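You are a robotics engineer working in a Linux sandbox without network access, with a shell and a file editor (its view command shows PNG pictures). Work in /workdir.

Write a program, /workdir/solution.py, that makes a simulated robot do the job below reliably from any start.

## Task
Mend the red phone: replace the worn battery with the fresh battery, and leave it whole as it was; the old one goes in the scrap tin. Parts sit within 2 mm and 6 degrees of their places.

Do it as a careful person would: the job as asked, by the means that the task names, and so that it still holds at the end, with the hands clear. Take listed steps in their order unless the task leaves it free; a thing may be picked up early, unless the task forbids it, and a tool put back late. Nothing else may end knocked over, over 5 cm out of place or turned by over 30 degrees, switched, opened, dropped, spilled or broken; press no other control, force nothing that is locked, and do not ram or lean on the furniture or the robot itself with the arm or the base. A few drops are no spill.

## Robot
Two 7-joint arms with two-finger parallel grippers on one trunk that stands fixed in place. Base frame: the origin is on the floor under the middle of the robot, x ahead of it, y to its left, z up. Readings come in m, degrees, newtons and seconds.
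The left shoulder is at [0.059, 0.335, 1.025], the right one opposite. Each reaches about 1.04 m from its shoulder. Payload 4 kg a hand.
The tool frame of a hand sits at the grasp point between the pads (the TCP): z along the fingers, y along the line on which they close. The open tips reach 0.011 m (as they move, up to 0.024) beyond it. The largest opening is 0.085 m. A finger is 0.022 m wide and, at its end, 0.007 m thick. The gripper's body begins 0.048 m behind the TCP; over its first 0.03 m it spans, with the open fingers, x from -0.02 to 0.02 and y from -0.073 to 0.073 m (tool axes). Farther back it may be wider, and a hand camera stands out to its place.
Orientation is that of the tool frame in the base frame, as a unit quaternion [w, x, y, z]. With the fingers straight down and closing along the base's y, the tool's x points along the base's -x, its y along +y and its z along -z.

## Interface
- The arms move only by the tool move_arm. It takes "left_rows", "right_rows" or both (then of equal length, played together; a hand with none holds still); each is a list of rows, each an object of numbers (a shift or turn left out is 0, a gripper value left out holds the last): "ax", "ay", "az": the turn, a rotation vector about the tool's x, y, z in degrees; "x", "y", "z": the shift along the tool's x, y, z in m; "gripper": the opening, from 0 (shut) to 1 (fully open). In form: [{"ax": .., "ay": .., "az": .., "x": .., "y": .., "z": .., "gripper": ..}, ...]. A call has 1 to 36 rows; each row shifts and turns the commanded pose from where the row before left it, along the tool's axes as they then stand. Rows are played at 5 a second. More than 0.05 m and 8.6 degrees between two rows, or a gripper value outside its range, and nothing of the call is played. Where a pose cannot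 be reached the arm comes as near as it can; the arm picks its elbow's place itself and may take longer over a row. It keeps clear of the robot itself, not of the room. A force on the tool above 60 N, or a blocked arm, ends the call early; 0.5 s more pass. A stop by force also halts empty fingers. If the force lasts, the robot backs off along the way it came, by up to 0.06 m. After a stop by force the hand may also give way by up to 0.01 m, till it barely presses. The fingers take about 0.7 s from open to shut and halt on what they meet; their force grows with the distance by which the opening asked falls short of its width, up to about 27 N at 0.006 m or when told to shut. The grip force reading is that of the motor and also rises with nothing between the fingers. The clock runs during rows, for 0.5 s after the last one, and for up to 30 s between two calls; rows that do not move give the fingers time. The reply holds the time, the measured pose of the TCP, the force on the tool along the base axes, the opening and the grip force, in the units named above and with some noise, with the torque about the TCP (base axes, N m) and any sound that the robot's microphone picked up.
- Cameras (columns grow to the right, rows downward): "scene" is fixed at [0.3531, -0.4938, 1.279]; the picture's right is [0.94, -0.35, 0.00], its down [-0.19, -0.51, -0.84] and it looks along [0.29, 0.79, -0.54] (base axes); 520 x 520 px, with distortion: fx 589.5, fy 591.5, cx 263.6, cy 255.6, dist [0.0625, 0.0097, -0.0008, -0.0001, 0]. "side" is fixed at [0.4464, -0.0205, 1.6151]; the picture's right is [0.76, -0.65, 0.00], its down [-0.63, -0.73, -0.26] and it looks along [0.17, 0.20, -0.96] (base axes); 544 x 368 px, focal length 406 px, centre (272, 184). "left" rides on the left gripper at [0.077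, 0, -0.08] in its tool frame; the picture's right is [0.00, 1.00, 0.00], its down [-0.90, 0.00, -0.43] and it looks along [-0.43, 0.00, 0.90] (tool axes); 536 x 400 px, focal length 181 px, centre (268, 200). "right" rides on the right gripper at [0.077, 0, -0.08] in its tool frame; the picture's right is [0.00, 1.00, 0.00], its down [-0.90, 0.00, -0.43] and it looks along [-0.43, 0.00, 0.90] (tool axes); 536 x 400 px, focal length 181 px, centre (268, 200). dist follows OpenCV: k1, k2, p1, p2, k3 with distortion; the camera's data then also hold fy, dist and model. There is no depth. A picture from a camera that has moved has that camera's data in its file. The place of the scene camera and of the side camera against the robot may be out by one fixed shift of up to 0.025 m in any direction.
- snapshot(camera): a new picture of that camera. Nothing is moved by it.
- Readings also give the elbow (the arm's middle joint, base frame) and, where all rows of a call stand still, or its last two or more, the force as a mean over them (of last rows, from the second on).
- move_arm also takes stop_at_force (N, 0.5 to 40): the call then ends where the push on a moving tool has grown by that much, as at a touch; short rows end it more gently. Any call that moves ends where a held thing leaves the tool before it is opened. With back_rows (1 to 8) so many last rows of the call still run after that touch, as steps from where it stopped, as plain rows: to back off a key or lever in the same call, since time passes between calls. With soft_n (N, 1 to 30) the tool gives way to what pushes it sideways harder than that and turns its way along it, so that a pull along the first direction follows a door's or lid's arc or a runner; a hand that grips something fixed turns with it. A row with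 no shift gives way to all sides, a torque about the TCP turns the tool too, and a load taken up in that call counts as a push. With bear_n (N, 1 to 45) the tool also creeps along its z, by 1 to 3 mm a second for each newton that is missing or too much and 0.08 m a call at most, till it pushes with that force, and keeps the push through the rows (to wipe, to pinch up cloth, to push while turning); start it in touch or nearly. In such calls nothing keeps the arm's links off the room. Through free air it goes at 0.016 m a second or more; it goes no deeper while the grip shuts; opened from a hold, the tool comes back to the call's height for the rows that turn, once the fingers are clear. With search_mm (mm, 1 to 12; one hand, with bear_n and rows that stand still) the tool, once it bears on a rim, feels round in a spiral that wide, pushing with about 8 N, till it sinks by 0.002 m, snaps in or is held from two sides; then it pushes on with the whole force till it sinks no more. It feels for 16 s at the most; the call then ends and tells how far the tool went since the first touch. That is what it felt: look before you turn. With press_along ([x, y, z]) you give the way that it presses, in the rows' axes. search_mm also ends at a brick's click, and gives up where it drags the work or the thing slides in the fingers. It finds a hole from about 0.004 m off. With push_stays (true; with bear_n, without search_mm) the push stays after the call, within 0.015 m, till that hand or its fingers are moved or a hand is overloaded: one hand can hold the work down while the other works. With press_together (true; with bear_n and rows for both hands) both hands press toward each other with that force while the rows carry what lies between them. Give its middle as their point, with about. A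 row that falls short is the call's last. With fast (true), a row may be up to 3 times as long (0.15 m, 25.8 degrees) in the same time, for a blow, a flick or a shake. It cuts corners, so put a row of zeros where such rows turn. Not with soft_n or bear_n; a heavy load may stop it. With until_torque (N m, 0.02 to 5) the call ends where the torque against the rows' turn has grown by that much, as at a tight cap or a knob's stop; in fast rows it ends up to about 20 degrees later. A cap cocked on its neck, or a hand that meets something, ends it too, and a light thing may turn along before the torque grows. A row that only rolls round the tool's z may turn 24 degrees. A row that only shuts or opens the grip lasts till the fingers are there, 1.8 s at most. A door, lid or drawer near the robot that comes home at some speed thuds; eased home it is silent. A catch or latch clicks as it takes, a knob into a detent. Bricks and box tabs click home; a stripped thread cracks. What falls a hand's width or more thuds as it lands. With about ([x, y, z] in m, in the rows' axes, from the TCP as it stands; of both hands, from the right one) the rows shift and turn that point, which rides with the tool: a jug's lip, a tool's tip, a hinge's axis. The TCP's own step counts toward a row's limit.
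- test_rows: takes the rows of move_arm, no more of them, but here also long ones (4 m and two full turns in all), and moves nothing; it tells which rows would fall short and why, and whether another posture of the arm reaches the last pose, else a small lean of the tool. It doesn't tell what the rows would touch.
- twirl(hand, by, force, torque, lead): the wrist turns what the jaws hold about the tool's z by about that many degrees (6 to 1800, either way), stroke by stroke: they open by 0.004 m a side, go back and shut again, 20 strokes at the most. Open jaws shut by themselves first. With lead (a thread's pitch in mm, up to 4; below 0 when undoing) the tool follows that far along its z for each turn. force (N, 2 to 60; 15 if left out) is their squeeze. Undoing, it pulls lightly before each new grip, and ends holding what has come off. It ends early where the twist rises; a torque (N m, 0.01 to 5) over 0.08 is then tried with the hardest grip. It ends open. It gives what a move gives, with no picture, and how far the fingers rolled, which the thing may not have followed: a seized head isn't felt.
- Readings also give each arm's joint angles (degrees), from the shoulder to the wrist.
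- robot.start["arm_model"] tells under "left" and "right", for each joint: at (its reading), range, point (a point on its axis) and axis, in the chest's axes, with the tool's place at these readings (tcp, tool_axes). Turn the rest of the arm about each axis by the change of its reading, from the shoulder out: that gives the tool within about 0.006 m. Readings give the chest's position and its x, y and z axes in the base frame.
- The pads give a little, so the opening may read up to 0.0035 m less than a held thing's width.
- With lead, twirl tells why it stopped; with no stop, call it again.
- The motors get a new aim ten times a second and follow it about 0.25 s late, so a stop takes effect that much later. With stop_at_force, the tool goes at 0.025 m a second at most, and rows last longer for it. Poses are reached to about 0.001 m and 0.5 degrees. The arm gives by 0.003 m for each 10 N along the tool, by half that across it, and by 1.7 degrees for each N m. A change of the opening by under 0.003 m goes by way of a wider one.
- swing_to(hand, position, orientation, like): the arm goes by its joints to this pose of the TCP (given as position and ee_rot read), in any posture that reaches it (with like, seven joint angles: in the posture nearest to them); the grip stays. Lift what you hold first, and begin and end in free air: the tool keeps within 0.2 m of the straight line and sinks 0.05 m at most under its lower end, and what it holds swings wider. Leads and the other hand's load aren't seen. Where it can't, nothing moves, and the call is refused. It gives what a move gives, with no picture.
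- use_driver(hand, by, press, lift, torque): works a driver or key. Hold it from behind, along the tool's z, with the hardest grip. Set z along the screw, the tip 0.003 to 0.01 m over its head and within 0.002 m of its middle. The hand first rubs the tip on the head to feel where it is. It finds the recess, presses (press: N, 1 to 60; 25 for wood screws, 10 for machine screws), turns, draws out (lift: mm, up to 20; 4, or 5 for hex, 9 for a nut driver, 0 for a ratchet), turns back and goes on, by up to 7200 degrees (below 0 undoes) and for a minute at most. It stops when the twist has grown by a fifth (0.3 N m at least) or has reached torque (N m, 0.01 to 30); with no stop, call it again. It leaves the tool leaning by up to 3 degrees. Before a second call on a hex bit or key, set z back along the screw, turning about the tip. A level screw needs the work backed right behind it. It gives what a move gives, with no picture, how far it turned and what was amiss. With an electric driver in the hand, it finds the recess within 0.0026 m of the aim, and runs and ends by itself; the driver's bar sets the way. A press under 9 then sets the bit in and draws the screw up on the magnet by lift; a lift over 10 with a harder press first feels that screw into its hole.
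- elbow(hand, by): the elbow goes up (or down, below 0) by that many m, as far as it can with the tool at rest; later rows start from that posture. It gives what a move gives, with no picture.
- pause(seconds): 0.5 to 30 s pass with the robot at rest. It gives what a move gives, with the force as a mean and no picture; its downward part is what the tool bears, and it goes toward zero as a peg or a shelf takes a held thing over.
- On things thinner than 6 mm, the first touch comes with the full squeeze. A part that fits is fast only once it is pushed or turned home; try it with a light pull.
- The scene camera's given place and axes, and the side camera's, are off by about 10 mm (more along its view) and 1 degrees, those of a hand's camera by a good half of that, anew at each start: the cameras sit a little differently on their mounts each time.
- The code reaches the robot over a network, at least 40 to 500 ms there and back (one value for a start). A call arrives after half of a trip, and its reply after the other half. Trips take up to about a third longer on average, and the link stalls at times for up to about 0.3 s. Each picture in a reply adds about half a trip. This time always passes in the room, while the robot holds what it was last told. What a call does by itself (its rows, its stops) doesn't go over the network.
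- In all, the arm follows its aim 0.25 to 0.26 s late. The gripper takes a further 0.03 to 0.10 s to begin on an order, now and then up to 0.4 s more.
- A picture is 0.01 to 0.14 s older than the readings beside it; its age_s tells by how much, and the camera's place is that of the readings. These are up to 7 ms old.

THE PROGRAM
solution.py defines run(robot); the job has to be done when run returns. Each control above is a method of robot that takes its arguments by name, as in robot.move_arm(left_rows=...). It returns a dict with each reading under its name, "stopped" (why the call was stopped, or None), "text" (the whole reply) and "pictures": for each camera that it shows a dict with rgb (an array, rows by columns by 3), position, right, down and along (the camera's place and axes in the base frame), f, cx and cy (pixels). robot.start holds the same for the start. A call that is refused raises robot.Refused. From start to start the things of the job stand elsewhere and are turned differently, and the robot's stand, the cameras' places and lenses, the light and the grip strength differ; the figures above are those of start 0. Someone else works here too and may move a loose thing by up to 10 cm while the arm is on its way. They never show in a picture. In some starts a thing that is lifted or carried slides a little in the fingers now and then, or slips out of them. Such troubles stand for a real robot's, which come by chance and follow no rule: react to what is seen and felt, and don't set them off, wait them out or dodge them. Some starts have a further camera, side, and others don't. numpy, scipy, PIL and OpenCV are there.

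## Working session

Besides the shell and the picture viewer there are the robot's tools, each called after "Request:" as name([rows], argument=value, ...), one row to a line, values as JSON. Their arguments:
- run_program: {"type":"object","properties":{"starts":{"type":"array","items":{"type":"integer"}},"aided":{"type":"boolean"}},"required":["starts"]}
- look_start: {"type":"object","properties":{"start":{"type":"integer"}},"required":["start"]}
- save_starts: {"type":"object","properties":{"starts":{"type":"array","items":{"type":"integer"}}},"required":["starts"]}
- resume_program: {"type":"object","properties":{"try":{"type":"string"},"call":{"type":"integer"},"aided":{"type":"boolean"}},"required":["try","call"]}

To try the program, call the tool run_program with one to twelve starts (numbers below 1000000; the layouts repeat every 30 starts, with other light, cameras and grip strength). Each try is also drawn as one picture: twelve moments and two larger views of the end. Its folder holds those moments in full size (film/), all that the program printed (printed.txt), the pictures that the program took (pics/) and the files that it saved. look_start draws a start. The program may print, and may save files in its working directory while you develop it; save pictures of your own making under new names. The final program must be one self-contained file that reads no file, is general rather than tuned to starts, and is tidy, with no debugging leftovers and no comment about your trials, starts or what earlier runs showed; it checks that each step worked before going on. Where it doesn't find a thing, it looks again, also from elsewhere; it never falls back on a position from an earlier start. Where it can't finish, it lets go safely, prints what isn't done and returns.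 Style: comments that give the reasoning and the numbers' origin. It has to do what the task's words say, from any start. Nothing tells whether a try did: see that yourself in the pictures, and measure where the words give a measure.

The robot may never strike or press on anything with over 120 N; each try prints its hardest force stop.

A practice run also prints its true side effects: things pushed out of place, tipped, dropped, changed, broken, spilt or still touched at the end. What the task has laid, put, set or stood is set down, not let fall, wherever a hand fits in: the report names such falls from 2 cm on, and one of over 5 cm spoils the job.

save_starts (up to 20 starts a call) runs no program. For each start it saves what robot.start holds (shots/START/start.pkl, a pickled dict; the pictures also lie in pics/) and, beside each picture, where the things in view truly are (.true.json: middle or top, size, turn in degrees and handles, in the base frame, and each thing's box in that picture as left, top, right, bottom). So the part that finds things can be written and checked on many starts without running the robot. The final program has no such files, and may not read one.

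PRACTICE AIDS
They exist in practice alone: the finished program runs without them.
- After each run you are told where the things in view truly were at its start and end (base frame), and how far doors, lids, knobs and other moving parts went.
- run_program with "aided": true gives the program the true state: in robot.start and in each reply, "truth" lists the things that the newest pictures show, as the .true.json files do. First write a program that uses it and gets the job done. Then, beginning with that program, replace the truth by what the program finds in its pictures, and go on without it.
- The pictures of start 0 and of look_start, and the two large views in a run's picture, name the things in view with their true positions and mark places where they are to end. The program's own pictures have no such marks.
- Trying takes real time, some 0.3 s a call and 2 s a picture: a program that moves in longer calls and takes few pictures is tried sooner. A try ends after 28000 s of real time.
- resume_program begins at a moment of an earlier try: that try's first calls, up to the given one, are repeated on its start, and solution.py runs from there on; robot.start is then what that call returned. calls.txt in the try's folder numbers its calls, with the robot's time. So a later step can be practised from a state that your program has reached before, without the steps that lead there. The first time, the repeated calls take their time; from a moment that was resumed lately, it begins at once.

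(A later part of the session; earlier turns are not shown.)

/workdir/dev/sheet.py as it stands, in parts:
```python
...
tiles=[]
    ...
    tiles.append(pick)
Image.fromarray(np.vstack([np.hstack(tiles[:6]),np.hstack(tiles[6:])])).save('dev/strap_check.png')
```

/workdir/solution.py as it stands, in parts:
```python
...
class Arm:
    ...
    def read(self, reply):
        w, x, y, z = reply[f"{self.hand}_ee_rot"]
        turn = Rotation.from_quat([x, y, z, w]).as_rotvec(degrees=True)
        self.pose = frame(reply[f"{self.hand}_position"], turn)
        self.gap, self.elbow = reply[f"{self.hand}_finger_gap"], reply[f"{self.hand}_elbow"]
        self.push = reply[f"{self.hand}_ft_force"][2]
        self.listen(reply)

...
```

View /workdir/dev/strap_check.png

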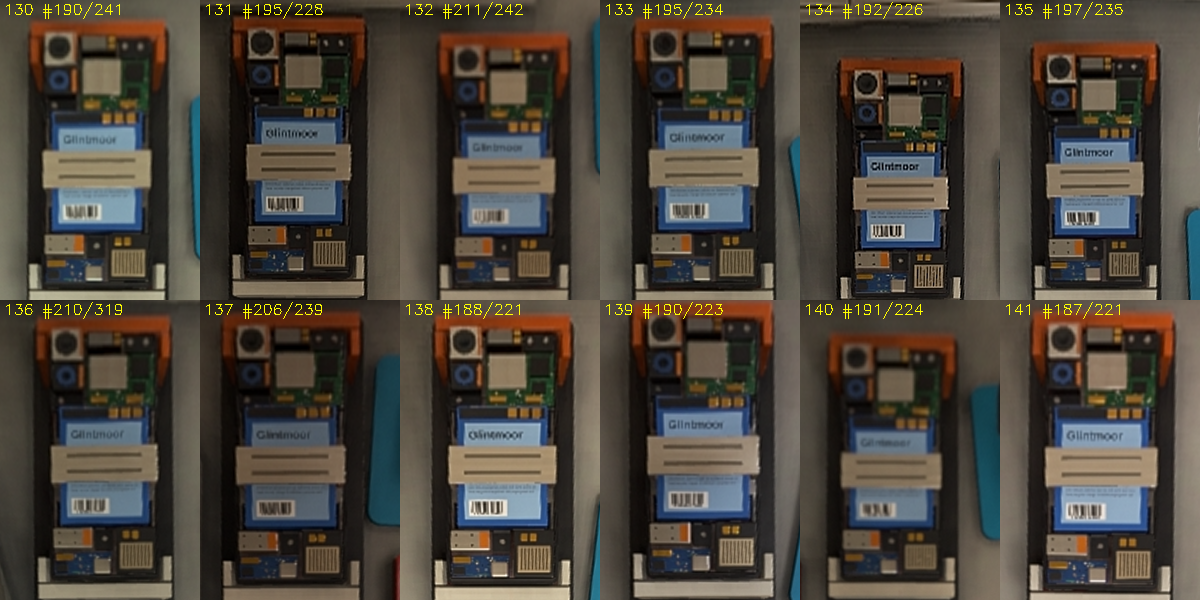

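Request:
run_program(starts=[142,143,144,145,146,147,148,149,150])

```text
start 142: the program ran to its end; ended at 349 s after 191 calls; force stops 0; side effects: none; picture: runs/040_start142/film.png
truly, at the start (base frame, m): red phone body middle [0.678, 0.1, 0.765], turned -90.0 degrees; fresh battery middle [0.673, -0.007, 0.754], turned -80.0 degrees; red back shell middle [0.678, 0.1, 0.768], turned -90.0 degrees; tin top [0.68, 0.257, 0.744], turned -63.0 degrees; door lever middle [0.339, 0.572, 1.021], turned to -0.0 degrees (shut 0.0, open 40.0); new screen middle [0.585, -0.114, 0.753], turned -90.0 degrees; blue phone middle [0.585, -0.206, 0.756], turned -90.0 degrees; scrap tin middle [0.68, 0.257, 0.755], turned -63.0 degrees; press parts mat middle [0.662, -0.16, 0.746], turned -90.0 degrees; battery mat middle [0.673, -0.007, 0.746], turned -80.0 degrees; pressure plate middle [0.739, -0.114, 0.756], turned -90.0 degrees; yellow rubber pad middle [0.739, -0.206, 0.754], turned -90.0 degrees
truly, at the end (base frame, m): red phone body middle [0.678, 0.1, 0.765], turned -90.0 degrees; fresh battery middle [0.671, 0.1, 0.766], turned -90.0 degrees; red back shell middle [0.678, 0.1, 0.768], turned -90.0 degrees; worn battery middle [0.678, 0.257, 0.746], turned -90.0 degrees; tin top [0.68, 0.257, 0.744], turned -63.0 degrees; scrap tin middle [0.68, 0.257, 0.755], turned -63.0 degrees; battery mat middle [0.673, -0.007, 0.746], turned -80.0 degrees; red phone leaflet middle [0.864, 0.222, 0.885], turned -89.0 degrees; new screen middle [0.585, -0.114, 0.753], turned -90.0 degrees; blue phone middle [0.585, -0.206, 0.756], turned -90.0 degrees; pressure plate middle [0.739, -0.114, 0.756], turned -90.0 degrees; press parts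 mat middle [0.662, -0.16, 0.746], turned -90.0 degrees; yellow rubber pad middle [0.739, -0.206, 0.754], turned -90.0 degrees
truly, parts that move: door lever turns from 0 (shut) to 40 (open) degrees: -0 at the start, -0 to -0 on the way, -0 at the end
The phone is mended.

start 143: the program ran to its end; ended at 376 s after 187 calls; force stops 0; side effects: none; picture: runs/040_start143/film.png
truly, at the start (base frame, m): red phone body middle [0.678, 0.1, 0.765], turned -90.0 degrees; fresh battery middle [0.729, -0.011, 0.754], turned -87.0 degrees; red back shell middle [0.678, 0.1, 0.768], turned -90.0 degrees; tin top [0.677, 0.278, 0.744], turned -121.0 degrees; new screen middle [0.585, -0.114, 0.753], turned -90.0 degrees; blue phone middle [0.585, -0.206, 0.756], turned -90.0 degrees; scrap tin middle [0.677, 0.278, 0.755], turned -121.0 degrees; press parts mat middle [0.662, -0.16, 0.746], turned -90.0 degrees; pressure plate middle [0.739, -0.114, 0.756], turned -90.0 degrees; yellow rubber pad middle [0.739, -0.206, 0.754], turned -90.0 degrees; battery mat middle [0.729, -0.011, 0.746], turned -87.0 degrees
truly, at the end (base frame, m): red phone body middle [0.678, 0.1, 0.765], turned -90.0 degrees; fresh battery middle [0.671, 0.1, 0.766], turned -90.0 degrees; red back shell middle [0.678, 0.1, 0.768], turned -90.0 degrees; worn battery middle [0.675, 0.278, 0.746], turned -90.0 degrees; tin top [0.677, 0.278, 0.744], turned -121.0 degrees; scrap tin middle [0.677, 0.278, 0.755], turned -121.0 degrees; battery mat middle [0.729, -0.011, 0.746], turned -87.0 degrees; red phone leaflet middle [0.876, 0.154, 0.885], turned -90.0 degrees; new screen middle [0.585, -0.114, 0.753], turned -90.0 degrees; blue phone middle [0.585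, -0.206, 0.756], turned -90.0 degrees; pressure plate middle [0.739, -0.114, 0.756], turned -90.0 degrees; press parts mat middle [0.662, -0.16, 0.746], turned -90.0 degrees; yellow rubber pad middle [0.739, -0.206, 0.754], turned -90.0 degrees
The phone is mended.

start 144: the program ran to its end; ended at 409 s after 193 calls; force stops 0; side effects: none; picture: runs/040_start144/film.png
truly, at the start (base frame, m): red phone body middle [0.678, 0.1, 0.765], turned -90.0 degrees; fresh battery middle [0.623, 0.002, 0.754], turned -75.0 degrees; red back shell middle [0.678, 0.1, 0.768], turned -90.0 degrees; tin top [0.661, 0.266, 0.744], turned -120.0 degrees; scrap tin middle [0.661, 0.266, 0.755], turned -120.0 degrees; red phone leaflet middle [0.87, 0.183, 0.885], turned -91.0 degrees; new screen middle [0.585, -0.114, 0.753], turned -90.0 degrees; blue phone middle [0.585, -0.206, 0.756], turned -90.0 degrees; door lever middle [0.339, 0.572, 1.021], turned to -0.0 degrees (shut 0.0, open 40.0); battery mat middle [0.623, 0.002, 0.746], turned -75.0 degrees; press parts mat middle [0.662, -0.16, 0.746], turned -90.0 degrees; pressure plate middle [0.739, -0.114, 0.756], turned -90.0 degrees; yellow rubber pad middle [0.739, -0.206, 0.754], turned -90.0 degrees
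truly, at the end (base frame, m): red phone body middle [0.678, 0.1, 0.765], turned -90.0 degrees; fresh battery middle [0.671, 0.1, 0.766], turned -90.0 degrees; red back shell middle [0.678, 0.1, 0.768], turned -90.0 degrees; worn battery middle [0.659, 0.265, 0.746], turned -90.0 degrees; tin top [0.661, 0.266, 0.744], turned -120.0 degrees; scrap tin middle [0.661, 0.266, 0.755], turned -120.0 degrees; battery mat middle [0.623, 0.002, 0.746], turned -75.0 degrees; red phone leaflet middle [0.87, 0.183, 0.885], turned -91.0 degrees; new screen middle [0.585, -0.114, 0.753], turned -90.0 degrees; blue phone middle [0.585, -0.206, 0.756], turned -90.0 degrees; pressure plate middle [0.739, -0.114, 0.756], turned -90.0 degrees; press parts mat middle [0.662, -0.16, 0.746], turned -90.0 degrees; yellow rubber pad middle [0.739, -0.206, 0.754], turned -90.0 degrees
truly, parts that move: door lever turns from 0 (shut) to 40 (open) degrees: -0 at the start, -0 to -0 on the way, -0 at the end
To take off the strap: the strap slipped from the fingers.
The phone is mended.

start 145: the program ran to its end; ended at 412 s after 195 calls; force stops 0; side effects: none; picture: runs/040_start145/film.png
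truly, at the start (base frame, m): red phone body middle [0.678, 0.1, 0.765], turned -90.0 degrees; fresh battery middle [0.678, 0.014, 0.754], turned -91.0 degrees; red back shell middle [0.678, 0.1, 0.768], turned -90.0 degrees; tin top [0.69, 0.258, 0.744], turned -82.0 degrees; new screen middle [0.585, -0.114, 0.753], turned -90.0 degrees; blue phone middle [0.585, -0.206, 0.756], turned -90.0 degrees; press parts mat middle [0.662, -0.16, 0.746], turned -90.0 degrees; door lever middle [0.339, 0.572, 1.021], turned to -0.0 degrees (shut 0.0, open 40.0); battery mat middle [0.678, 0.014, 0.746], turned -91.0 degrees; scrap tin middle [0.69, 0.258, 0.755], turned -82.0 degrees; pressure plate middle [0.739, -0.114, 0.756], turned -90.0 degrees; yellow rubber pad middle [0.739, -0.206, 0.754], turned -90.0 degrees; red phone leaflet middle [0.862, 0.246, 0.885], turned -88.0 degrees
truly, at the end (base frame, m): red phone body middle [0.678, 0.1, 0.765], turned -90.0 degrees; fresh battery middle [0.671, 0.1, 0.766], turned -90.0 degrees; red back shell middle [0.678, 0.1, 0.768], turned -90.0 degrees; worn battery middle [0.689, 0.259, 0.746], turned -90.0 degrees; tin top [0.69, 0.258, 0.744], turned -82.0 degrees; scrap tin middle [0.69, 0.258, 0.755], turned -82.0 degrees; battery mat middle [0.678, 0.014, 0.746], turned -91.0 degrees; red phone leaflet middle [0.862, 0.246, 0.885], turned -88.0 degrees; new screen middle [0.585, -0.114, 0.753], turned -90.0 degrees; blue phone middle [0.585, -0.206, 0.756], turned -90.0 degrees; pressure plate middle [0.739, -0.114, 0.756], turned -90.0 degrees; press parts mat middle [0.662, -0.16, 0.746], turned -90.0 degrees; yellow rubber pad middle [0.739, -0.206, 0.754], turned -90.0 degrees
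truly, parts that move: door lever turns from 0 (shut) to 40 (open) degrees: -0 at the start, -0 to -0 on the way, -0 at the end
The phone is mended.

start 146: the program ran to its end; ended at 349 s after 193 calls; force stops 0; side effects: none; picture: runs/040_start146/film.png
truly, at the start (base frame, m): red phone body middle [0.678, 0.15, 0.765], turned -90.0 degrees; fresh battery middle [0.691, 0.045, 0.754], turned -82.0 degrees; red back shell middle [0.678, 0.15, 0.768], turned -90.0 degrees; tin top [0.71, 0.298, 0.744], turned -85.0 degrees; door lever middle [0.339, 0.622, 1.021], turned to -0.0 degrees (shut 0.0, open 40.0); new screen middle [0.585, -0.064, 0.753], turned -90.0 degrees; blue phone middle [0.585, -0.156, 0.756], turned -90.0 degrees; press parts mat middle [0.662, -0.11, 0.746], turned -90.0 degrees; pressure plate middle [0.739, -0.064, 0.756], turned -90.0 degrees; yellow rubber pad middle [0.739, -0.156, 0.754], turned -90.0 degrees; battery mat middle [0.691, 0.045, 0.746], turned -82.0 degrees; scrap tin middle [0.71, 0.298, 0.755], turned -85.0 degrees; screen press leaflet middle [0.882, -0.295, 0.885], turned -90.0 degrees
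truly, at the end (base frame, m): red phone body middle [0.678, 0.15, 0.765], turned -90.0 degrees; fresh battery middle [0.671, 0.15, 0.766], turned -90.0 degrees; red back shell middle [0.678, 0.15, 0.768], turned -90.0 degrees; worn battery middle [0.708, 0.298, 0.746], turned -88.0 degrees; tin top [0.71, 0.298, 0.744], turned -85.0 degrees; scrap tin middle [0.71, 0.298, 0.755], turned -85.0 degrees; battery mat middle [0.691, 0.045, 0.746], turned -82.0 degrees; red phone leaflet middle [0.875, 0.209, 0.885], turned -91.0 degrees; new screen middle [0.585, -0.064, 0.753], turned -90.0 degrees; pressure plate middle [0.739, -0.064, 0.756], turned -90.0 degrees; press parts mat middle [0.662, -0.11, 0.746], turned -90.0 degrees; blue phone middle [0.585, -0.156, 0.756], turned -90.0 degrees; washer mat middle [0.673, -0.473, 0.746], turned -90.0 degrees; yellow rubber pad middle [0.739, -0.156, 0.754], turned -90.0 degrees
truly, parts that move: door lever turns from 0 (shut) to 40 (open) degrees: -0 at the start, -0 to -0 on the way, -0 at the end
The phone is mended.

start 147: the program ran to its end; ended at 339 s after 188 calls; force stops 0; side effects: none; picture: runs/040_start147/film.png
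truly, at the start (base frame, m): red phone body middle [0.728, 0.15, 0.765], turned -90.0 degrees; fresh battery middle [0.654, 0.053, 0.754], turned -91.0 degrees; red back shell middle [0.728, 0.15, 0.768], turned -90.0 degrees; tin top [0.656, 0.313, 0.744], turned -81.0 degrees; door lever middle [0.389, 0.622, 1.021], turned to -0.0 degrees (shut 0.0, open 40.0); blue phone middle [0.635, -0.156, 0.756], turned -90.0 degrees; new screen middle [0.635, -0.064, 0.753], turned -90.0 degrees; scrap tin middle [0.656, 0.313, 0.755], turned -81.0 degrees; press parts mat middle [0.712, -0.11, 0.746], turned -90.0 degrees; battery mat middle [0.654, 0.053, 0.746], turned -91.0 degrees; yellow rubber pad middle [0.789, -0.156, 0.754], turned -90.0 degrees; pressure plate middle [0.789, -0.064, 0.756], turned -90.0 degrees
truly, at the end (base frame, m): red phone body middle [0.728, 0.15, 0.765], turned -90.0 degrees; fresh battery middle [0.721, 0.15, 0.766], turned -90.0 degrees; red back shell middle [0.728, 0.15, 0.768], turned -90.0 degrees; worn battery middle [0.656, 0.315, 0.746], turned -87.0 degrees; tin top [0.656, 0.313, 0.744], turned -81.0 degrees; scrap tin middle [0.656, 0.313, 0.755], turned -81.0 degrees; battery mat middle [0.654, 0.053, 0.746], turned -91.0 degrees; red phone leaflet middle [0.913, 0.286, 0.885], turned -88.0 degrees; new screen middle [0.635, -0.064, 0.753], turned -90.0 degrees; pressure plate middle [0.789, -0.064, 0.756], turned -90.0 degrees; press parts mat middle [0.712, -0.11, 0.746], turned -90.0 degrees; blue phone middle [0.635, -0.156, 0.756], turned -90.0 degrees; yellow rubber pad middle [0.789, -0.156, 0.754], turned -90.0 degrees
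truly, parts that move: door lever turns from 0 (shut) to 40 (open) degrees: -0 at the start, -0 to -0 on the way, -0 at the end
The phone is mended.

start 148: the program ran to its end; ended at 323 s after 187 calls; force stops 0; side effects: none; picture: runs/040_start148/film.png
truly, at the start (base frame, m): red phone body middle [0.728, 0.15, 0.765], turned -90.0 degrees; fresh battery middle [0.717, 0.055, 0.754], turned -104.0 degrees; red back shell middle [0.728, 0.15, 0.768], turned -90.0 degrees; tin top [0.747, 0.298, 0.744], turned -96.0 degrees; scrap tin middle [0.747, 0.298, 0.755], turned -96.0 degrees; door lever middle [0.389, 0.622, 1.021], turned to -0.0 degrees (shut 0.0, open 40.0); blue phone middle [0.635, -0.156, 0.756], turned -90.0 degrees; new screen middle [0.635, -0.064, 0.753], turned -90.0 degrees; battery mat middle [0.717, 0.055, 0.746], turned -104.0 degrees; red phone leaflet middle [0.923, 0.304, 0.885], turned -91.0 degrees; press parts mat middle [0.712, -0.11, 0.746], turned -90.0 degrees
truly, at the end (base frame, m): red phone body middle [0.728, 0.15, 0.765], turned -90.0 degrees; fresh battery middle [0.721, 0.15, 0.766], turned -90.0 degrees; red back shell middle [0.728, 0.15, 0.768], turned -90.0 degrees; worn battery middle [0.744, 0.297, 0.746], turned -88.0 degrees; tin top [0.747, 0.298, 0.744], turned -96.0 degrees; scrap tin middle [0.747, 0.298, 0.755], turned -96.0 degrees; battery mat middle [0.717, 0.055, 0.746], turned -104.0 degrees; new screen middle [0.635, -0.064, 0.753], turned -90.0 degrees; red phone leaflet middle [0.923, 0.304, 0.885], turned -91.0 degrees; pressure plate middle [0.789, -0.064, 0.756], turned -90.0 degrees; press parts mat middle [0.712, -0.11, 0.746], turned -90.0 degrees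; blue phone middle [0.635, -0.156, 0.756], turned -90.0 degrees; yellow rubber pad middle [0.789, -0.156, 0.754], turned -90.0 degrees
truly, parts that move: door lever turns from 0 (shut) to 40 (open) degrees: -0 at the start, -0 to -0 on the way, -0 at the end
The phone is mended.

start 149: the program ran to its end; ended at 345 s after 194 calls; force stops 0; side effects: none; picture: runs/040_start149/film.png
truly, at the start (base frame, m): red phone body middle [0.678, 0.05, 0.765], turned -90.0 degrees; fresh battery middle [0.654, -0.047, 0.754], turned -75.0 degrees; red back shell middle [0.678, 0.05, 0.768], turned -90.0 degrees; tin top [0.659, 0.22, 0.744], turned -69.0 degrees; new screen middle [0.585, -0.164, 0.753], turned -90.0 degrees; blue phone middle [0.585, -0.256, 0.756], turned -90.0 degrees; scrap tin middle [0.659, 0.22, 0.755], turned -69.0 degrees; press parts mat middle [0.662, -0.21, 0.746], turned -90.0 degrees; door lever middle [0.339, 0.522, 1.021], turned to -0.0 degrees (shut 0.0, open 40.0); battery mat middle [0.654, -0.047, 0.746], turned -75.0 degrees; pressure plate middle [0.739, -0.164, 0.756], turned -90.0 degrees; yellow rubber pad middle [0.739, -0.256, 0.754], turned -90.0 degrees; red phone leaflet middle [0.867, 0.127, 0.885], turned -92.0 degrees
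truly, at the end (base frame, m): red phone body middle [0.678, 0.05, 0.765], turned -90.0 degrees; fresh battery middle [0.671, 0.05, 0.766], turned -90.0 degrees; red back shell middle [0.678, 0.05, 0.768], turned -90.0 degrees; worn battery middle [0.657, 0.22, 0.746], turned -90.0 degrees; tin top [0.659, 0.22, 0.744], turned -69.0 degrees; scrap tin middle [0.659, 0.22, 0.755], turned -69.0 degrees; battery mat middle [0.654, -0.047, 0.746], turned -75.0 degrees; red phone leaflet middle [0.867, 0.127, 0.885], turned -92.0 degrees; new screen middle [0.585, -0.164, 0.753], turned -90.0 degrees; blue phone middle [0.585, -0.256, 0.756], turned -90.0 degrees; pressure plate middle [0.739, -0.164, 0.756], turned -90.0 degrees; press parts mat middle [0.662, -0.21, 0.746], turned -90.0 degrees; yellow rubber pad middle [0.739, -0.256, 0.754], turned -90.0 degrees
truly, parts that move: door lever turns from 0 (shut) to 40 (open) degrees: -0 at the start, -0 to -0 on the way, -0 at the end
The phone is mended.

start 150: the program ran to its end; ended at 412 s after 217 calls; force stops 0; side effects: none; picture: runs/040_start150/film.png
truly, at the start (base frame, m): red phone body middle [0.678, 0.05, 0.765], turned -90.0 degrees; fresh battery middle [0.614, -0.041, 0.754], turned -96.0 degrees; red back shell middle [0.678, 0.05, 0.768], turned -90.0 degrees; tin top [0.594, 0.21, 0.744], turned -79.0 degrees; door lever middle [0.339, 0.522, 1.021], turned to -0.0 degrees (shut 0.0, open 40.0); new screen middle [0.585, -0.164, 0.753], turned -90.0 degrees; blue phone middle [0.585, -0.256, 0.756], turned -90.0 degrees; scrap tin middle [0.594, 0.21, 0.755], turned -79.0 degrees; press parts mat middle [0.662, -0.21, 0.746], turned -90.0 degrees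; battery mat middle [0.614, -0.041, 0.746], turned -96.0 degrees; pressure plate middle [0.739, -0.164, 0.756], turned -90.0 degrees; yellow rubber pad middle [0.739, -0.256, 0.754], turned -90.0 degrees; screen press leaflet middle [0.882, -0.395, 0.885], turned -90.0 degrees
truly, at the end (base frame, m): red phone body middle [0.678, 0.05, 0.765], turned -90.0 degrees; fresh battery middle [0.671, 0.05, 0.766], turned -90.0 degrees; red back shell middle [0.678, 0.05, 0.768], turned -90.0 degrees; worn battery middle [0.593, 0.208, 0.746], turned -90.0 degrees; tin top [0.594, 0.21, 0.744], turned -79.0 degrees; scrap tin middle [0.594, 0.21, 0.755], turned -79.0 degrees; battery mat middle [0.614, -0.041, 0.746], turned -96.0 degrees; red phone leaflet middle [0.866, 0.135, 0.885], turned -92.0 degrees; new screen middle [0.585, -0.164, 0.753], turned -90.0 degrees; blue phone middle [0.585, -0.256, 0.756], turned -90.0 degrees; pressure plate middle [0.739, -0.164, 0.756], turned -90.0 degrees; press parts mat middle [0.662, -0.21, 0.746], turned -90.0 degrees; yellow rubber pad middle [0.739, -0.256, 0.754], turned -90.0 degrees
truly, parts that move: door lever turns from 0 (shut) to 40 (open) degrees: -0 at the start, -0 to -0 on the way, -0 at the end
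The phone is mended.
```

Request:
run_program(starts=[151,152,153,154,155,156,157,158,159])

```text
start 151: the program ran to its end; ended at 389 s after 190 calls; force stops 0; side effects: none; picture: runs/041_start151/film.png
truly, at the start (base frame, m): red phone body middle [0.678, 0.15, 0.765], turned -90.0 degrees; fresh battery middle [0.724, 0.05, 0.754], turned -88.0 degrees; red back shell middle [0.678, 0.15, 0.768], turned -90.0 degrees; tin top [0.61, 0.263, 0.744], turned -77.0 degrees; door lever middle [0.339, 0.622, 1.021], turned to -0.0 degrees (shut 0.0, open 40.0); new screen middle [0.585, -0.064, 0.753], turned -90.0 degrees; blue phone middle [0.585, -0.156, 0.756], turned -90.0 degrees; press parts mat middle [0.662, -0.11, 0.746], turned -90.0 degrees; scrap tin middle [0.61, 0.263, 0.755], turned -77.0 degrees; pressure plate middle [0.739, -0.064, 0.756], turned -90.0 degrees; yellow rubber pad middle [0.739, -0.156, 0.754], turned -90.0 degrees; battery mat middle [0.724, 0.05, 0.746], turned -88.0 degrees; red phone leaflet middle [0.878, 0.317, 0.885], turned -91.0 degrees; screen press leaflet middle [0.882, -0.295, 0.885], turned -90.0 degrees
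truly, at the end (base frame, m): red phone body middle [0.678, 0.15, 0.765], turned -90.0 degrees; fresh battery middle [0.671, 0.15, 0.766], turned -90.0 degrees; red back shell middle [0.678, 0.15, 0.768], turned -90.0 degrees; worn battery middle [0.609, 0.263, 0.746], turned -90.0 degrees; tin top [0.61, 0.263, 0.744], turned -77.0 degrees; scrap tin middle [0.61, 0.263, 0.755], turned -77.0 degrees; battery mat middle [0.724, 0.05, 0.746], turned -88.0 degrees; new screen middle [0.585, -0.064, 0.753], turned -90.0 degrees; red phone leaflet middle [0.878, 0.317, 0.885], turned -91.0 degrees; pressure plate middle [0.739, -0.064, 0.756], turned -90.0 degrees; press parts mat middle [0.662, -0.11, 0.746], turned -90.0 degrees; blue phone middle [0.585, -0.156, 0.756], turned -90.0 degrees; washer mat middle [0.673, -0.473, 0.746], turned -90.0 degrees; yellow rubber pad middle [0.739, -0.156, 0.754], turned -90.0 degrees
truly, parts that move: door lever turns from 0 (shut) to 40 (open) degrees: -0 at the start, -0 to -0 on the way, -0 at the end
The phone is mended.

start 152: the program ran to its end; ended at 348 s after 188 calls; force stops 0; side effects: none; picture: runs/041_start152/film.png
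truly, at the start (base frame, m): red phone body middle [0.678, 0.1, 0.765], turned -90.0 degrees; fresh battery middle [0.636, -0.009, 0.754], turned -83.0 degrees; red back shell middle [0.678, 0.1, 0.768], turned -90.0 degrees; tin top [0.682, 0.232, 0.744], turned -102.0 degrees; scrap tin middle [0.682, 0.232, 0.755], turned -102.0 degrees; new screen middle [0.585, -0.114, 0.753], turned -90.0 degrees; blue phone middle [0.585, -0.206, 0.756], turned -90.0 degrees; red phone leaflet middle [0.866, 0.255, 0.885], turned -92.0 degrees; door lever middle [0.339, 0.572, 1.021], turned to -0.0 degrees (shut 0.0, open 40.0); battery mat middle [0.636, -0.009, 0.746], turned -83.0 degrees; press parts mat middle [0.662, -0.16, 0.746], turned -90.0 degrees; pressure plate middle [0.739, -0.114, 0.756], turned -90.0 degrees; yellow rubber pad middle [0.739, -0.206, 0.754], turned -90.0 degrees
truly, at the end (base frame, m): red phone body middle [0.678, 0.1, 0.765], turned -90.0 degrees; fresh battery middle [0.671, 0.1, 0.766], turned -90.0 degrees; red back shell middle [0.678, 0.1, 0.768], turned -90.0 degrees; worn battery middle [0.68, 0.231, 0.746], turned -90.0 degrees; tin top [0.682, 0.232, 0.744], turned -102.0 degrees; scrap tin middle [0.682, 0.232, 0.755], turned -102.0 degrees; battery mat middle [0.637, -0.009, 0.746], turned -83.0 degrees; new screen middle [0.585, -0.114, 0.753], turned -90.0 degrees; red phone leaflet middle [0.866, 0.255, 0.885], turned -92.0 degrees; blue phone middle [0.585, -0.206, 0.756], turned -90.0 degrees; pressure plate middle [0.739, -0.114, 0.756], turned -90.0 degrees; press parts mat middle [0.662, -0.16, 0.746], turned -90.0 degrees; yellow rubber pad middle [0.739, -0.206, 0.754], turned -90.0 degrees
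truly, parts that move: door lever turns from 0 (shut) to 40 (open) degrees: -0 at the start, -0 to -0 on the way, -0 at the end
The phone is mended.

start 153: the program ran to its end; ended at 377 s after 199 calls; force stops 0; side effects: none; picture: runs/041_start153/film.png
truly, at the start (base frame, m): red phone body middle [0.678, 0.2, 0.765], turned -90.0 degrees; fresh battery middle [0.706, 0.106, 0.754], turned -102.0 degrees; red back shell middle [0.678, 0.2, 0.768], turned -90.0 degrees; tin top [0.63, 0.363, 0.744], turned -95.0 degrees; door lever middle [0.339, 0.672, 1.021], turned to -0.0 degrees (shut 0.0, open 40.0); new screen middle [0.585, -0.014, 0.753], turned -90.0 degrees; blue phone middle [0.585, -0.106, 0.756], turned -90.0 degrees; scrap tin middle [0.63, 0.363, 0.755], turned -95.0 degrees; press parts mat middle [0.662, -0.06, 0.746], turned -90.0 degrees
truly, at the end (base frame, m): red phone body middle [0.678, 0.2, 0.765], turned -90.0 degrees; fresh battery middle [0.671, 0.2, 0.766], turned -90.0 degrees; red back shell middle [0.678, 0.2, 0.768], turned -90.0 degrees; worn battery middle [0.627, 0.361, 0.746], turned -82.0 degrees; tin top [0.63, 0.363, 0.744], turned -95.0 degrees; scrap tin middle [0.63, 0.363, 0.755], turned -95.0 degrees; battery mat middle [0.706, 0.106, 0.746], turned -102.0 degrees; red phone leaflet middle [0.861, 0.304, 0.885], turned -92.0 degrees; new screen middle [0.585, -0.014, 0.753], turned -90.0 degrees; pressure plate middle [0.739, -0.014, 0.756], turned -90.0 degrees; press parts mat middle [0.662, -0.06, 0.746], turned -90.0 degrees; blue phone middle [0.585, -0.106, 0.756], turned -90.0 degrees; washer mat middle [0.673, -0.423, 0.746], turned -90.0 degrees; yellow rubber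 pad middle [0.739, -0.106, 0.754], turned -90.0 degrees
truly, parts that move: door lever turns from 0 (shut) to 40 (open) degrees: -0 at the start, -0 to -0 on the way, -0 at the end
The phone is mended.

start 154: the program ran to its end; ended at 410 s after 192 calls; force stops 0; side effects: none; picture: runs/041_start154/film.png
truly, at the start (base frame, m): red phone body middle [0.728, 0.15, 0.765], turned -90.0 degrees; fresh battery middle [0.722, 0.051, 0.754], turned -98.0 degrees; red back shell middle [0.728, 0.15, 0.768], turned -90.0 degrees; tin top [0.739, 0.32, 0.744], turned -117.0 degrees; door lever middle [0.389, 0.622, 1.021], turned to -0.0 degrees (shut 0.0, open 40.0); new screen middle [0.635, -0.064, 0.753], turned -90.0 degrees; blue phone middle [0.635, -0.156, 0.756], turned -90.0 degrees; scrap tin middle [0.739, 0.32, 0.755], turned -117.0 degrees; press parts mat middle [0.712, -0.11, 0.746], turned -90.0 degrees; battery mat middle [0.722, 0.051, 0.746], turned -98.0 degrees
truly, at the end (base frame, m): red phone body middle [0.728, 0.15, 0.765], turned -90.0 degrees; fresh battery middle [0.721, 0.15, 0.766], turned -90.0 degrees; red back shell middle [0.728, 0.15, 0.768], turned -90.0 degrees; worn battery middle [0.736, 0.316, 0.746], turned -86.0 degrees; tin top [0.739, 0.32, 0.744], turned -117.0 degrees; scrap tin middle [0.739, 0.32, 0.755], turned -117.0 degrees; battery mat middle [0.722, 0.051, 0.746], turned -98.0 degrees; new screen middle [0.635, -0.064, 0.753], turned -90.0 degrees; red phone leaflet middle [0.927, 0.28, 0.885], turned -90.0 degrees; pressure plate middle [0.789, -0.064, 0.756], turned -90.0 degrees; press parts mat middle [0.712, -0.11, 0.746], turned -90.0 degrees; blue phone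 middle [0.635, -0.156, 0.756], turned -90.0 degrees; yellow rubber pad middle [0.789, -0.156, 0.754], turned -90.0 degrees
truly, parts that move: door lever turns from 0 (shut) to 40 (open) degrees: -0 at the start, -0 to -0 on the way, -0 at the end
The phone is mended.

start 155: the program ran to its end; ended at 437 s after 194 calls; force stops 0; side effects: none; picture: runs/041_start155/film.png
truly, at the start (base frame, m): red phone body middle [0.678, 0.15, 0.765], turned -90.0 degrees; fresh battery middle [0.627, 0.053, 0.754], turned -94.0 degrees; red back shell middle [0.678, 0.15, 0.768], turned -90.0 degrees; tin top [0.661, 0.31, 0.744], turned -100.0 degrees; door lever middle [0.339, 0.622, 1.021], turned to -0.0 degrees (shut 0.0, open 40.0); new screen middle [0.585, -0.064, 0.753], turned -90.0 degrees; blue phone middle [0.585, -0.156, 0.756], turned -90.0 degrees; scrap tin middle [0.661, 0.31, 0.755], turned -100.0 degrees; press parts mat middle [0.662, -0.11, 0.746], turned -90.0 degrees; battery mat middle [0.627, 0.053, 0.746], turned -94.0 degrees; pressure plate middle [0.739, -0.064, 0.756], turned -90.0 degrees; yellow rubber pad middle [0.739, -0.156, 0.754], turned -90.0 degrees; red phone leaflet middle [0.861, 0.246, 0.885], turned -93.0 degrees
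truly, at the end (base frame, m): red phone body middle [0.678, 0.15, 0.765], turned -90.0 degrees; fresh battery middle [0.671, 0.15, 0.766], turned -90.0 degrees; red back shell middle [0.678, 0.15, 0.768], turned -90.0 degrees; worn battery middle [0.661, 0.31, 0.746], turned -88.0 degrees; tin top [0.661, 0.31, 0.744], turned -100.0 degrees; scrap tin middle [0.661, 0.31, 0.755], turned -100.0 degrees; battery mat middle [0.627, 0.053, 0.746], turned -94.0 degrees; red phone leaflet middle [0.861, 0.246, 0.885], turned -93.0 degrees; new screen middle [0.585, -0.064, 0.753], turned -90.0 degrees; pressure plate middle [0.739, -0.064, 0.756], turned -90.0 degrees; blue phone middle [0.585, -0.156, 0.756], turned -90.0 degrees; press parts mat middle [0.662, -0.11, 0.746], turned -90.0 degrees; washer mat middle [0.673, -0.473, 0.746], turned -90.0 degrees; yellow rubber pad middle [0.739, -0.156, 0.754], turned -90.0 degrees
truly, parts that move: door lever turns from 0 (shut) to 40 (open) degrees: -0 at the start, -0 to -0 on the way, -0 at the end
The phone is mended.

start 156: the program ran to its end; ended at 401 s after 190 calls; force stops 0; side effects: none; picture: runs/041_start156/film.png
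truly, at the start (base frame, m): red phone body middle [0.678, 0.1, 0.765], turned -90.0 degrees; fresh battery middle [0.715, 0.005, 0.754], turned -101.0 degrees; red back shell middle [0.678, 0.1, 0.768], turned -90.0 degrees; tin top [0.699, 0.254, 0.744], turned -101.0 degrees; blue phone middle [0.585, -0.206, 0.756], turned -90.0 degrees; new screen middle [0.585, -0.114, 0.753], turned -90.0 degrees; door lever middle [0.339, 0.572, 1.021], turned to -0.0 degrees (shut 0.0, open 40.0); scrap tin middle [0.699, 0.254, 0.755], turned -101.0 degrees; press parts mat middle [0.662, -0.16, 0.746], turned -90.0 degrees; yellow rubber pad middle [0.739, -0.206, 0.754], turned -90.0 degrees; pressure plate middle [0.739, -0.114, 0.756], turned -90.0 degrees; battery mat middle [0.715, 0.005, 0.746], turned -101.0 degrees; red phone leaflet middle [0.874, 0.21, 0.885], turned -90.0 degrees; screen press leaflet middle [0.882, -0.345, 0.885], turned -90.0 degrees
truly, at the end (base frame, m): red phone body middle [0.678, 0.1, 0.765], turned -90.0 degrees; fresh battery middle [0.671, 0.1, 0.766], turned -90.0 degrees; red back shell middle [0.678, 0.1, 0.768], turned -90.0 degrees; worn battery middle [0.696, 0.251, 0.746], turned -90.0 degrees; tin top [0.699, 0.254, 0.744], turned -101.0 degrees; scrap tin middle [0.699, 0.254, 0.755], turned -101.0 degrees; battery mat middle [0.715, 0.005, 0.746], turned -101.0 degrees; red phone leaflet middle [0.874, 0.21, 0.885], turned -90.0 degrees; new screen middle [0.585, -0.114, 0.753], turned -90.0 degrees; blue phone middle [0.585, -0.206, 0.756], turned -90.0 degrees; pressure plate middle [0.739, -0.114, 0.756], turned -90.0 degrees; press parts mat middle [0.662, -0.16, 0.746], turned -90.0 degrees; yellow rubber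 pad middle [0.739, -0.206, 0.754], turned -90.0 degrees
truly, parts that move: door lever turns from 0 (shut) to 40 (open) degrees: -0 at the start, -0 to -0 on the way, -0 at the end
The phone is mended.

start 157: the program ran to its end; ended at 402 s after 196 calls; force stops 0; side effects: none; picture: runs/041_start157/film.png
truly, at the start (base frame, m): red phone body middle [0.678, 0.2, 0.765], turned -90.0 degrees; fresh battery middle [0.63, 0.104, 0.754], turned -99.0 degrees; red back shell middle [0.678, 0.2, 0.768], turned -90.0 degrees; tin top [0.655, 0.325, 0.744], turned -69.0 degrees; new screen middle [0.585, -0.014, 0.753], turned -90.0 degrees; blue phone middle [0.585, -0.106, 0.756], turned -90.0 degrees; door lever middle [0.339, 0.672, 1.021], turned to -0.0 degrees (shut 0.0, open 40.0); scrap tin middle [0.655, 0.325, 0.755], turned -69.0 degrees; battery mat middle [0.63, 0.104, 0.746], turned -99.0 degrees; press parts mat middle [0.662, -0.06, 0.746], turned -90.0 degrees; pressure plate middle [0.739, -0.014, 0.756], turned -90.0 degrees; red phone leaflet middle [0.862, 0.266, 0.885], turned -93.0 degrees; yellow rubber pad middle [0.739, -0.106, 0.754], turned -90.0 degrees
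truly, at the end (base frame, m): red phone body middle [0.678, 0.2, 0.765], turned -90.0 degrees; fresh battery middle [0.671, 0.2, 0.766], turned -90.0 degrees; red back shell middle [0.678, 0.2, 0.768], turned -90.0 degrees; worn battery middle [0.654, 0.325, 0.746], turned -86.0 degrees; tin top [0.655, 0.325, 0.744], turned -69.0 degrees; scrap tin middle [0.655, 0.325, 0.755], turned -69.0 degrees; battery mat middle [0.63, 0.104, 0.746], turned -99.0 degrees; red phone leaflet middle [0.862, 0.266, 0.885], turned -93.0 degrees; new screen middle [0.585, -0.014, 0.753], turned -90.0 degrees; pressure plate middle [0.739, -0.014, 0.756], turned -90.0 degrees; press parts mat middle [0.662, -0.06, 0.746], turned -90.0 degrees; blue phone middle [0.585, -0.106, 0.756], turned -90.0 degrees; washer mat middle [0.673, -0.423, 0.746], turned -90.0 degrees; yellow rubber pad middle [0.739, -0.106, 0.754], turned -90.0 degrees
truly, parts that move: door lever turns from 0 (shut) to 40 (open) degrees: -0 at the start, -0 to -0 on the way, -0 at the end
The phone is mended.

start 158: the program ran to its end; ended at 359 s after 189 calls; force stops 0; side effects: none; picture: runs/041_start158/film.png
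truly, at the start (base frame, m): red phone body middle [0.678, 0.1, 0.765], turned -90.0 degrees; fresh battery middle [0.671, 0.003, 0.754], turned -90.0 degrees; red back shell middle [0.678, 0.1, 0.768], turned -90.0 degrees; tin top [0.632, 0.215, 0.744], turned -81.0 degrees; new screen middle [0.585, -0.114, 0.753], turned -90.0 degrees; door lever middle [0.339, 0.572, 1.021], turned to -0.0 degrees (shut 0.0, open 40.0); blue phone middle [0.585, -0.206, 0.756], turned -90.0 degrees; press parts mat middle [0.662, -0.16, 0.746], turned -90.0 degrees; battery mat middle [0.671, 0.003, 0.746], turned -90.0 degrees; pressure plate middle [0.739, -0.114, 0.756], turned -90.0 degrees; yellow rubber pad middle [0.739, -0.206, 0.754], turned -90.0 degrees; scrap tin middle [0.632, 0.215, 0.755], turned -81.0 degrees; screen press leaflet middle [0.882, -0.345, 0.885], turned -90.0 degrees; red phone leaflet middle [0.867, 0.159, 0.885], turned -92.0 degrees
truly, at the end (base frame, m): red phone body middle [0.678, 0.1, 0.765], turned -90.0 degrees; fresh battery middle [0.671, 0.1, 0.766], turned -90.0 degrees; red back shell middle [0.678, 0.1, 0.768], turned -90.0 degrees; worn battery middle [0.631, 0.215, 0.746], turned -90.0 degrees; tin top [0.632, 0.214, 0.744], turned -81.0 degrees; scrap tin middle [0.632, 0.214, 0.755], turned -81.0 degrees; battery mat middle [0.671, 0.003, 0.746], turned -90.0 degrees; red phone leaflet middle [0.867, 0.159, 0.885], turned -92.0 degrees; new screen middle [0.585, -0.114, 0.753], turned -90.0 degrees; blue phone middle [0.585, -0.206, 0.756], turned -90.0 degrees; pressure plate middle [0.739, -0.114, 0.756], turned -90.0 degrees; press parts mat middle [0.662, -0.16, 0.746], turned -90.0 degrees; yellow rubber pad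 middle [0.739, -0.206, 0.754], turned -90.0 degrees
truly, parts that move: door lever turns from 0 (shut) to 40 (open) degrees: -0 at the start, -0 to -0 on the way, -0 at the end
The phone is mended.

start 159: the program ran to its end; ended at 356 s after 190 calls; force stops 0; side effects: none; picture: runs/041_start159/film.png
truly, at the start (base frame, m): red phone body middle [0.728, 0.15, 0.765], turned -90.0 degrees; fresh battery middle [0.691, 0.048, 0.754], turned -99.0 degrees; red back shell middle [0.728, 0.15, 0.768], turned -90.0 degrees; tin top [0.673, 0.312, 0.744], turned -64.0 degrees; door lever middle [0.389, 0.622, 1.021], turned to -0.0 degrees (shut 0.0, open 40.0); blue phone middle [0.635, -0.156, 0.756], turned -90.0 degrees; new screen middle [0.635, -0.064, 0.753], turned -90.0 degrees; press parts mat middle [0.712, -0.11, 0.746], turned -90.0 degrees; scrap tin middle [0.673, 0.312, 0.755], turned -64.0 degrees; battery mat middle [0.691, 0.048, 0.746], turned -99.0 degrees; pressure plate middle [0.789, -0.064, 0.756], turned -90.0 degrees; yellow rubber pad middle [0.789, -0.156, 0.754], turned -90.0 degrees
truly, at the end (base frame, m): red phone body middle [0.728, 0.15, 0.765], turned -90.0 degrees; fresh battery middle [0.721, 0.15, 0.766], turned -90.0 degrees; red back shell middle [0.728, 0.15, 0.768], turned -90.0 degrees; worn battery middle [0.672, 0.313, 0.746], turned -87.0 degrees; tin top [0.673, 0.312, 0.744], turned -64.0 degrees; scrap tin middle [0.673, 0.312, 0.755], turned -64.0 degrees; battery mat middle [0.691, 0.048, 0.746], turned -99.0 degrees; red phone leaflet middle [0.909, 0.219, 0.885], turned -89.0 degrees; new screen middle [0.635, -0.064, 0.753], turned -90.0 degrees; pressure plate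 middle [0.789, -0.064, 0.756], turned -90.0 degrees; press parts mat middle [0.712, -0.11, 0.746], turned -90.0 degrees; blue phone middle [0.635, -0.156, 0.756], turned -90.0 degrees; yellow rubber pad middle [0.789, -0.156, 0.754], turned -90.0 degrees
truly, parts that move: door lever turns from 0 (shut) to 40 (open) degrees: -0 at the start, -0 to -0 on the way, -0 at the end
The phone is mended.
```

```bash
cd /workdir; python3 - <<'EOF'
s=open('dev/sheet.py').read()
import re
s=re.sub(r"P=\{.*\}", "P={142:(.678,.1),143:(.678,.1),144:(.678,.1),145:(.678,.1),146:(.678,.15),147:(.728,.15),148:(.728,.15),149:(.678,.05),150:(.678,.05),151:(.678,.15),152:(.678,.1),153:(.678,.2),154:(.728,.15),155:(.678,.15),156:(.678,.1),157:(.678,.2),158:(.678,.1),159:(.728,.15)}", s)
s=s.replace("np.hstack(tiles[6:])])","np.hstack(tiles[6:12]),np.hstack(tiles[12:])])").replace("strap_check.png","strap_check2.png")
open('dev/sheet2.py','w').write(s)
EOF
python3 dev/sheet2.py '04?'; cmp solution.py runs/041_start159/solution.py && echo same
for s in 149 150; do echo $s; awk '{printf "%s", ($4=="snapshot")?"S":(($4=="move_arm")?"m":"?")}' runs/040_start$s/calls.txt; echo; done; grep -h -v "is mended" runs/0{39,40,41}_start*/printed.txt; grep -n "open(\|truth\|pickle\|import os" solution.py
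```

```text
same
149
m?mSmSmSmmmmmmSmSmSmSmSmSmSmSmSmmSmmmmSmmSmmmmmSmSmSmSmSmmSmmmmmmSmmSmmmmmSmSmSmSmmSmmmmmmSmSmmmmmSmSmSmSmSmmSmmmmmmSmSmSmmmmmmmmmmmSmSmSmmSmmmmSmmSmSmmmmmmmmmmSmSmSmmSmmmmmmSmmSmSmmmmmmmmmmmSmS
150
m?mSmSmSmmmmmmSmSmSmSmSmSmSmSmSmmSmmmmmmSmmSmmmmmSmSmSmSmSmmSmmmmmmSmmSmmmmmSmSmSmSmmSmmmmmmSmSmmmmmSmSmSmSmSmmSmmmmSmSmSmmmmmmmmmmmSmSmSmmSmmmmSmmSmSmmmmmmmmmmSmSmSmmSmmmmSmmSmSmmmmSmmmmSmmmmSmmmmSmmmmSmmmmmmmmmmmSmS
To put the worn battery in the scrap tin: the worn battery slipped from the fingers.
To take off the back shell: the back shell slipped from the fingers.
To put on the back shell: the back shell slipped from the fingers.
To put the worn battery in the scrap tin: the worn battery slipped from the fingers.
To take off the strap: the strap slipped from the fingers.
1113:    def move_to_open(self, part, pose, yaws=(0, 90)):
1126:            self.move_to_open(part, pose)
1135:        self.move_to_open(part, pose, yaws=[crosswise])
1169:            self.move_to_open(part, pose)
```

View /workdir/dev/strap_check2.png

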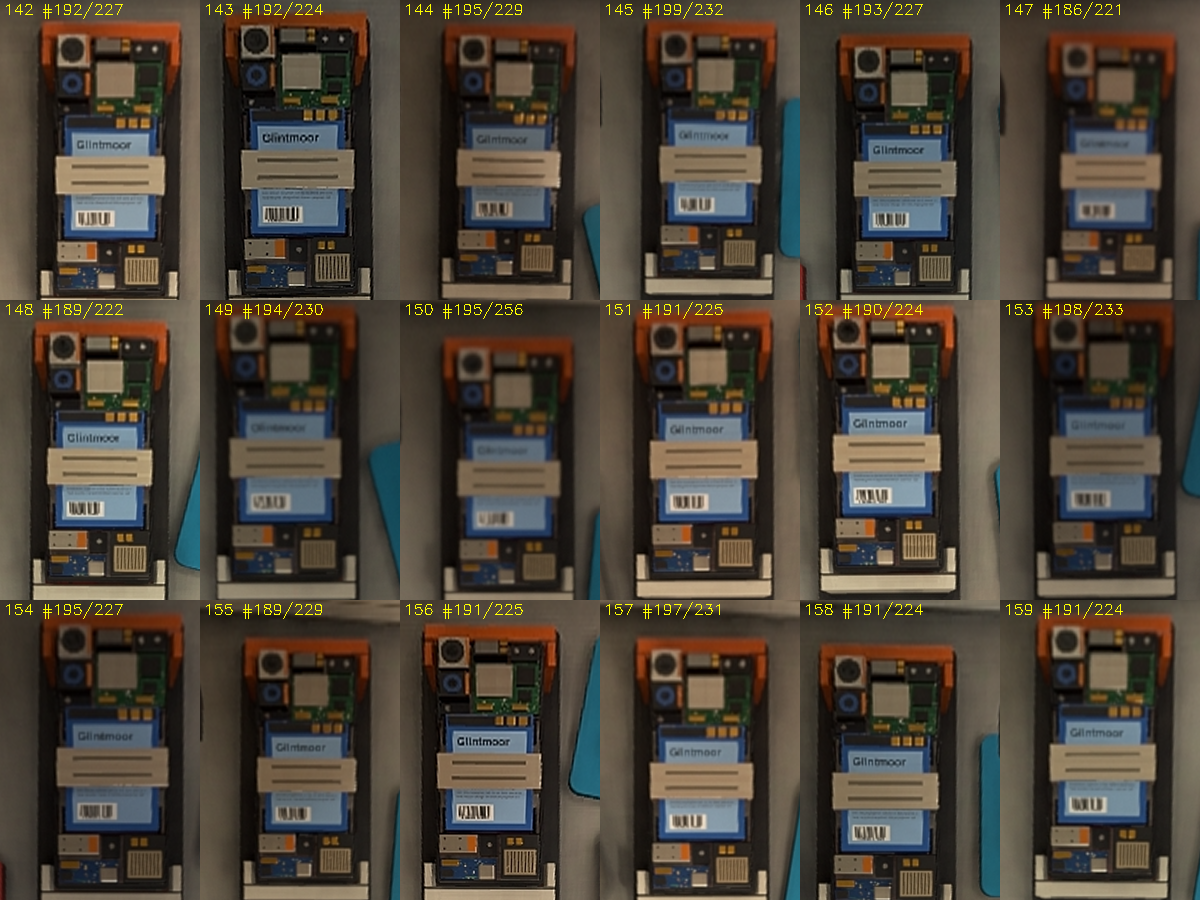

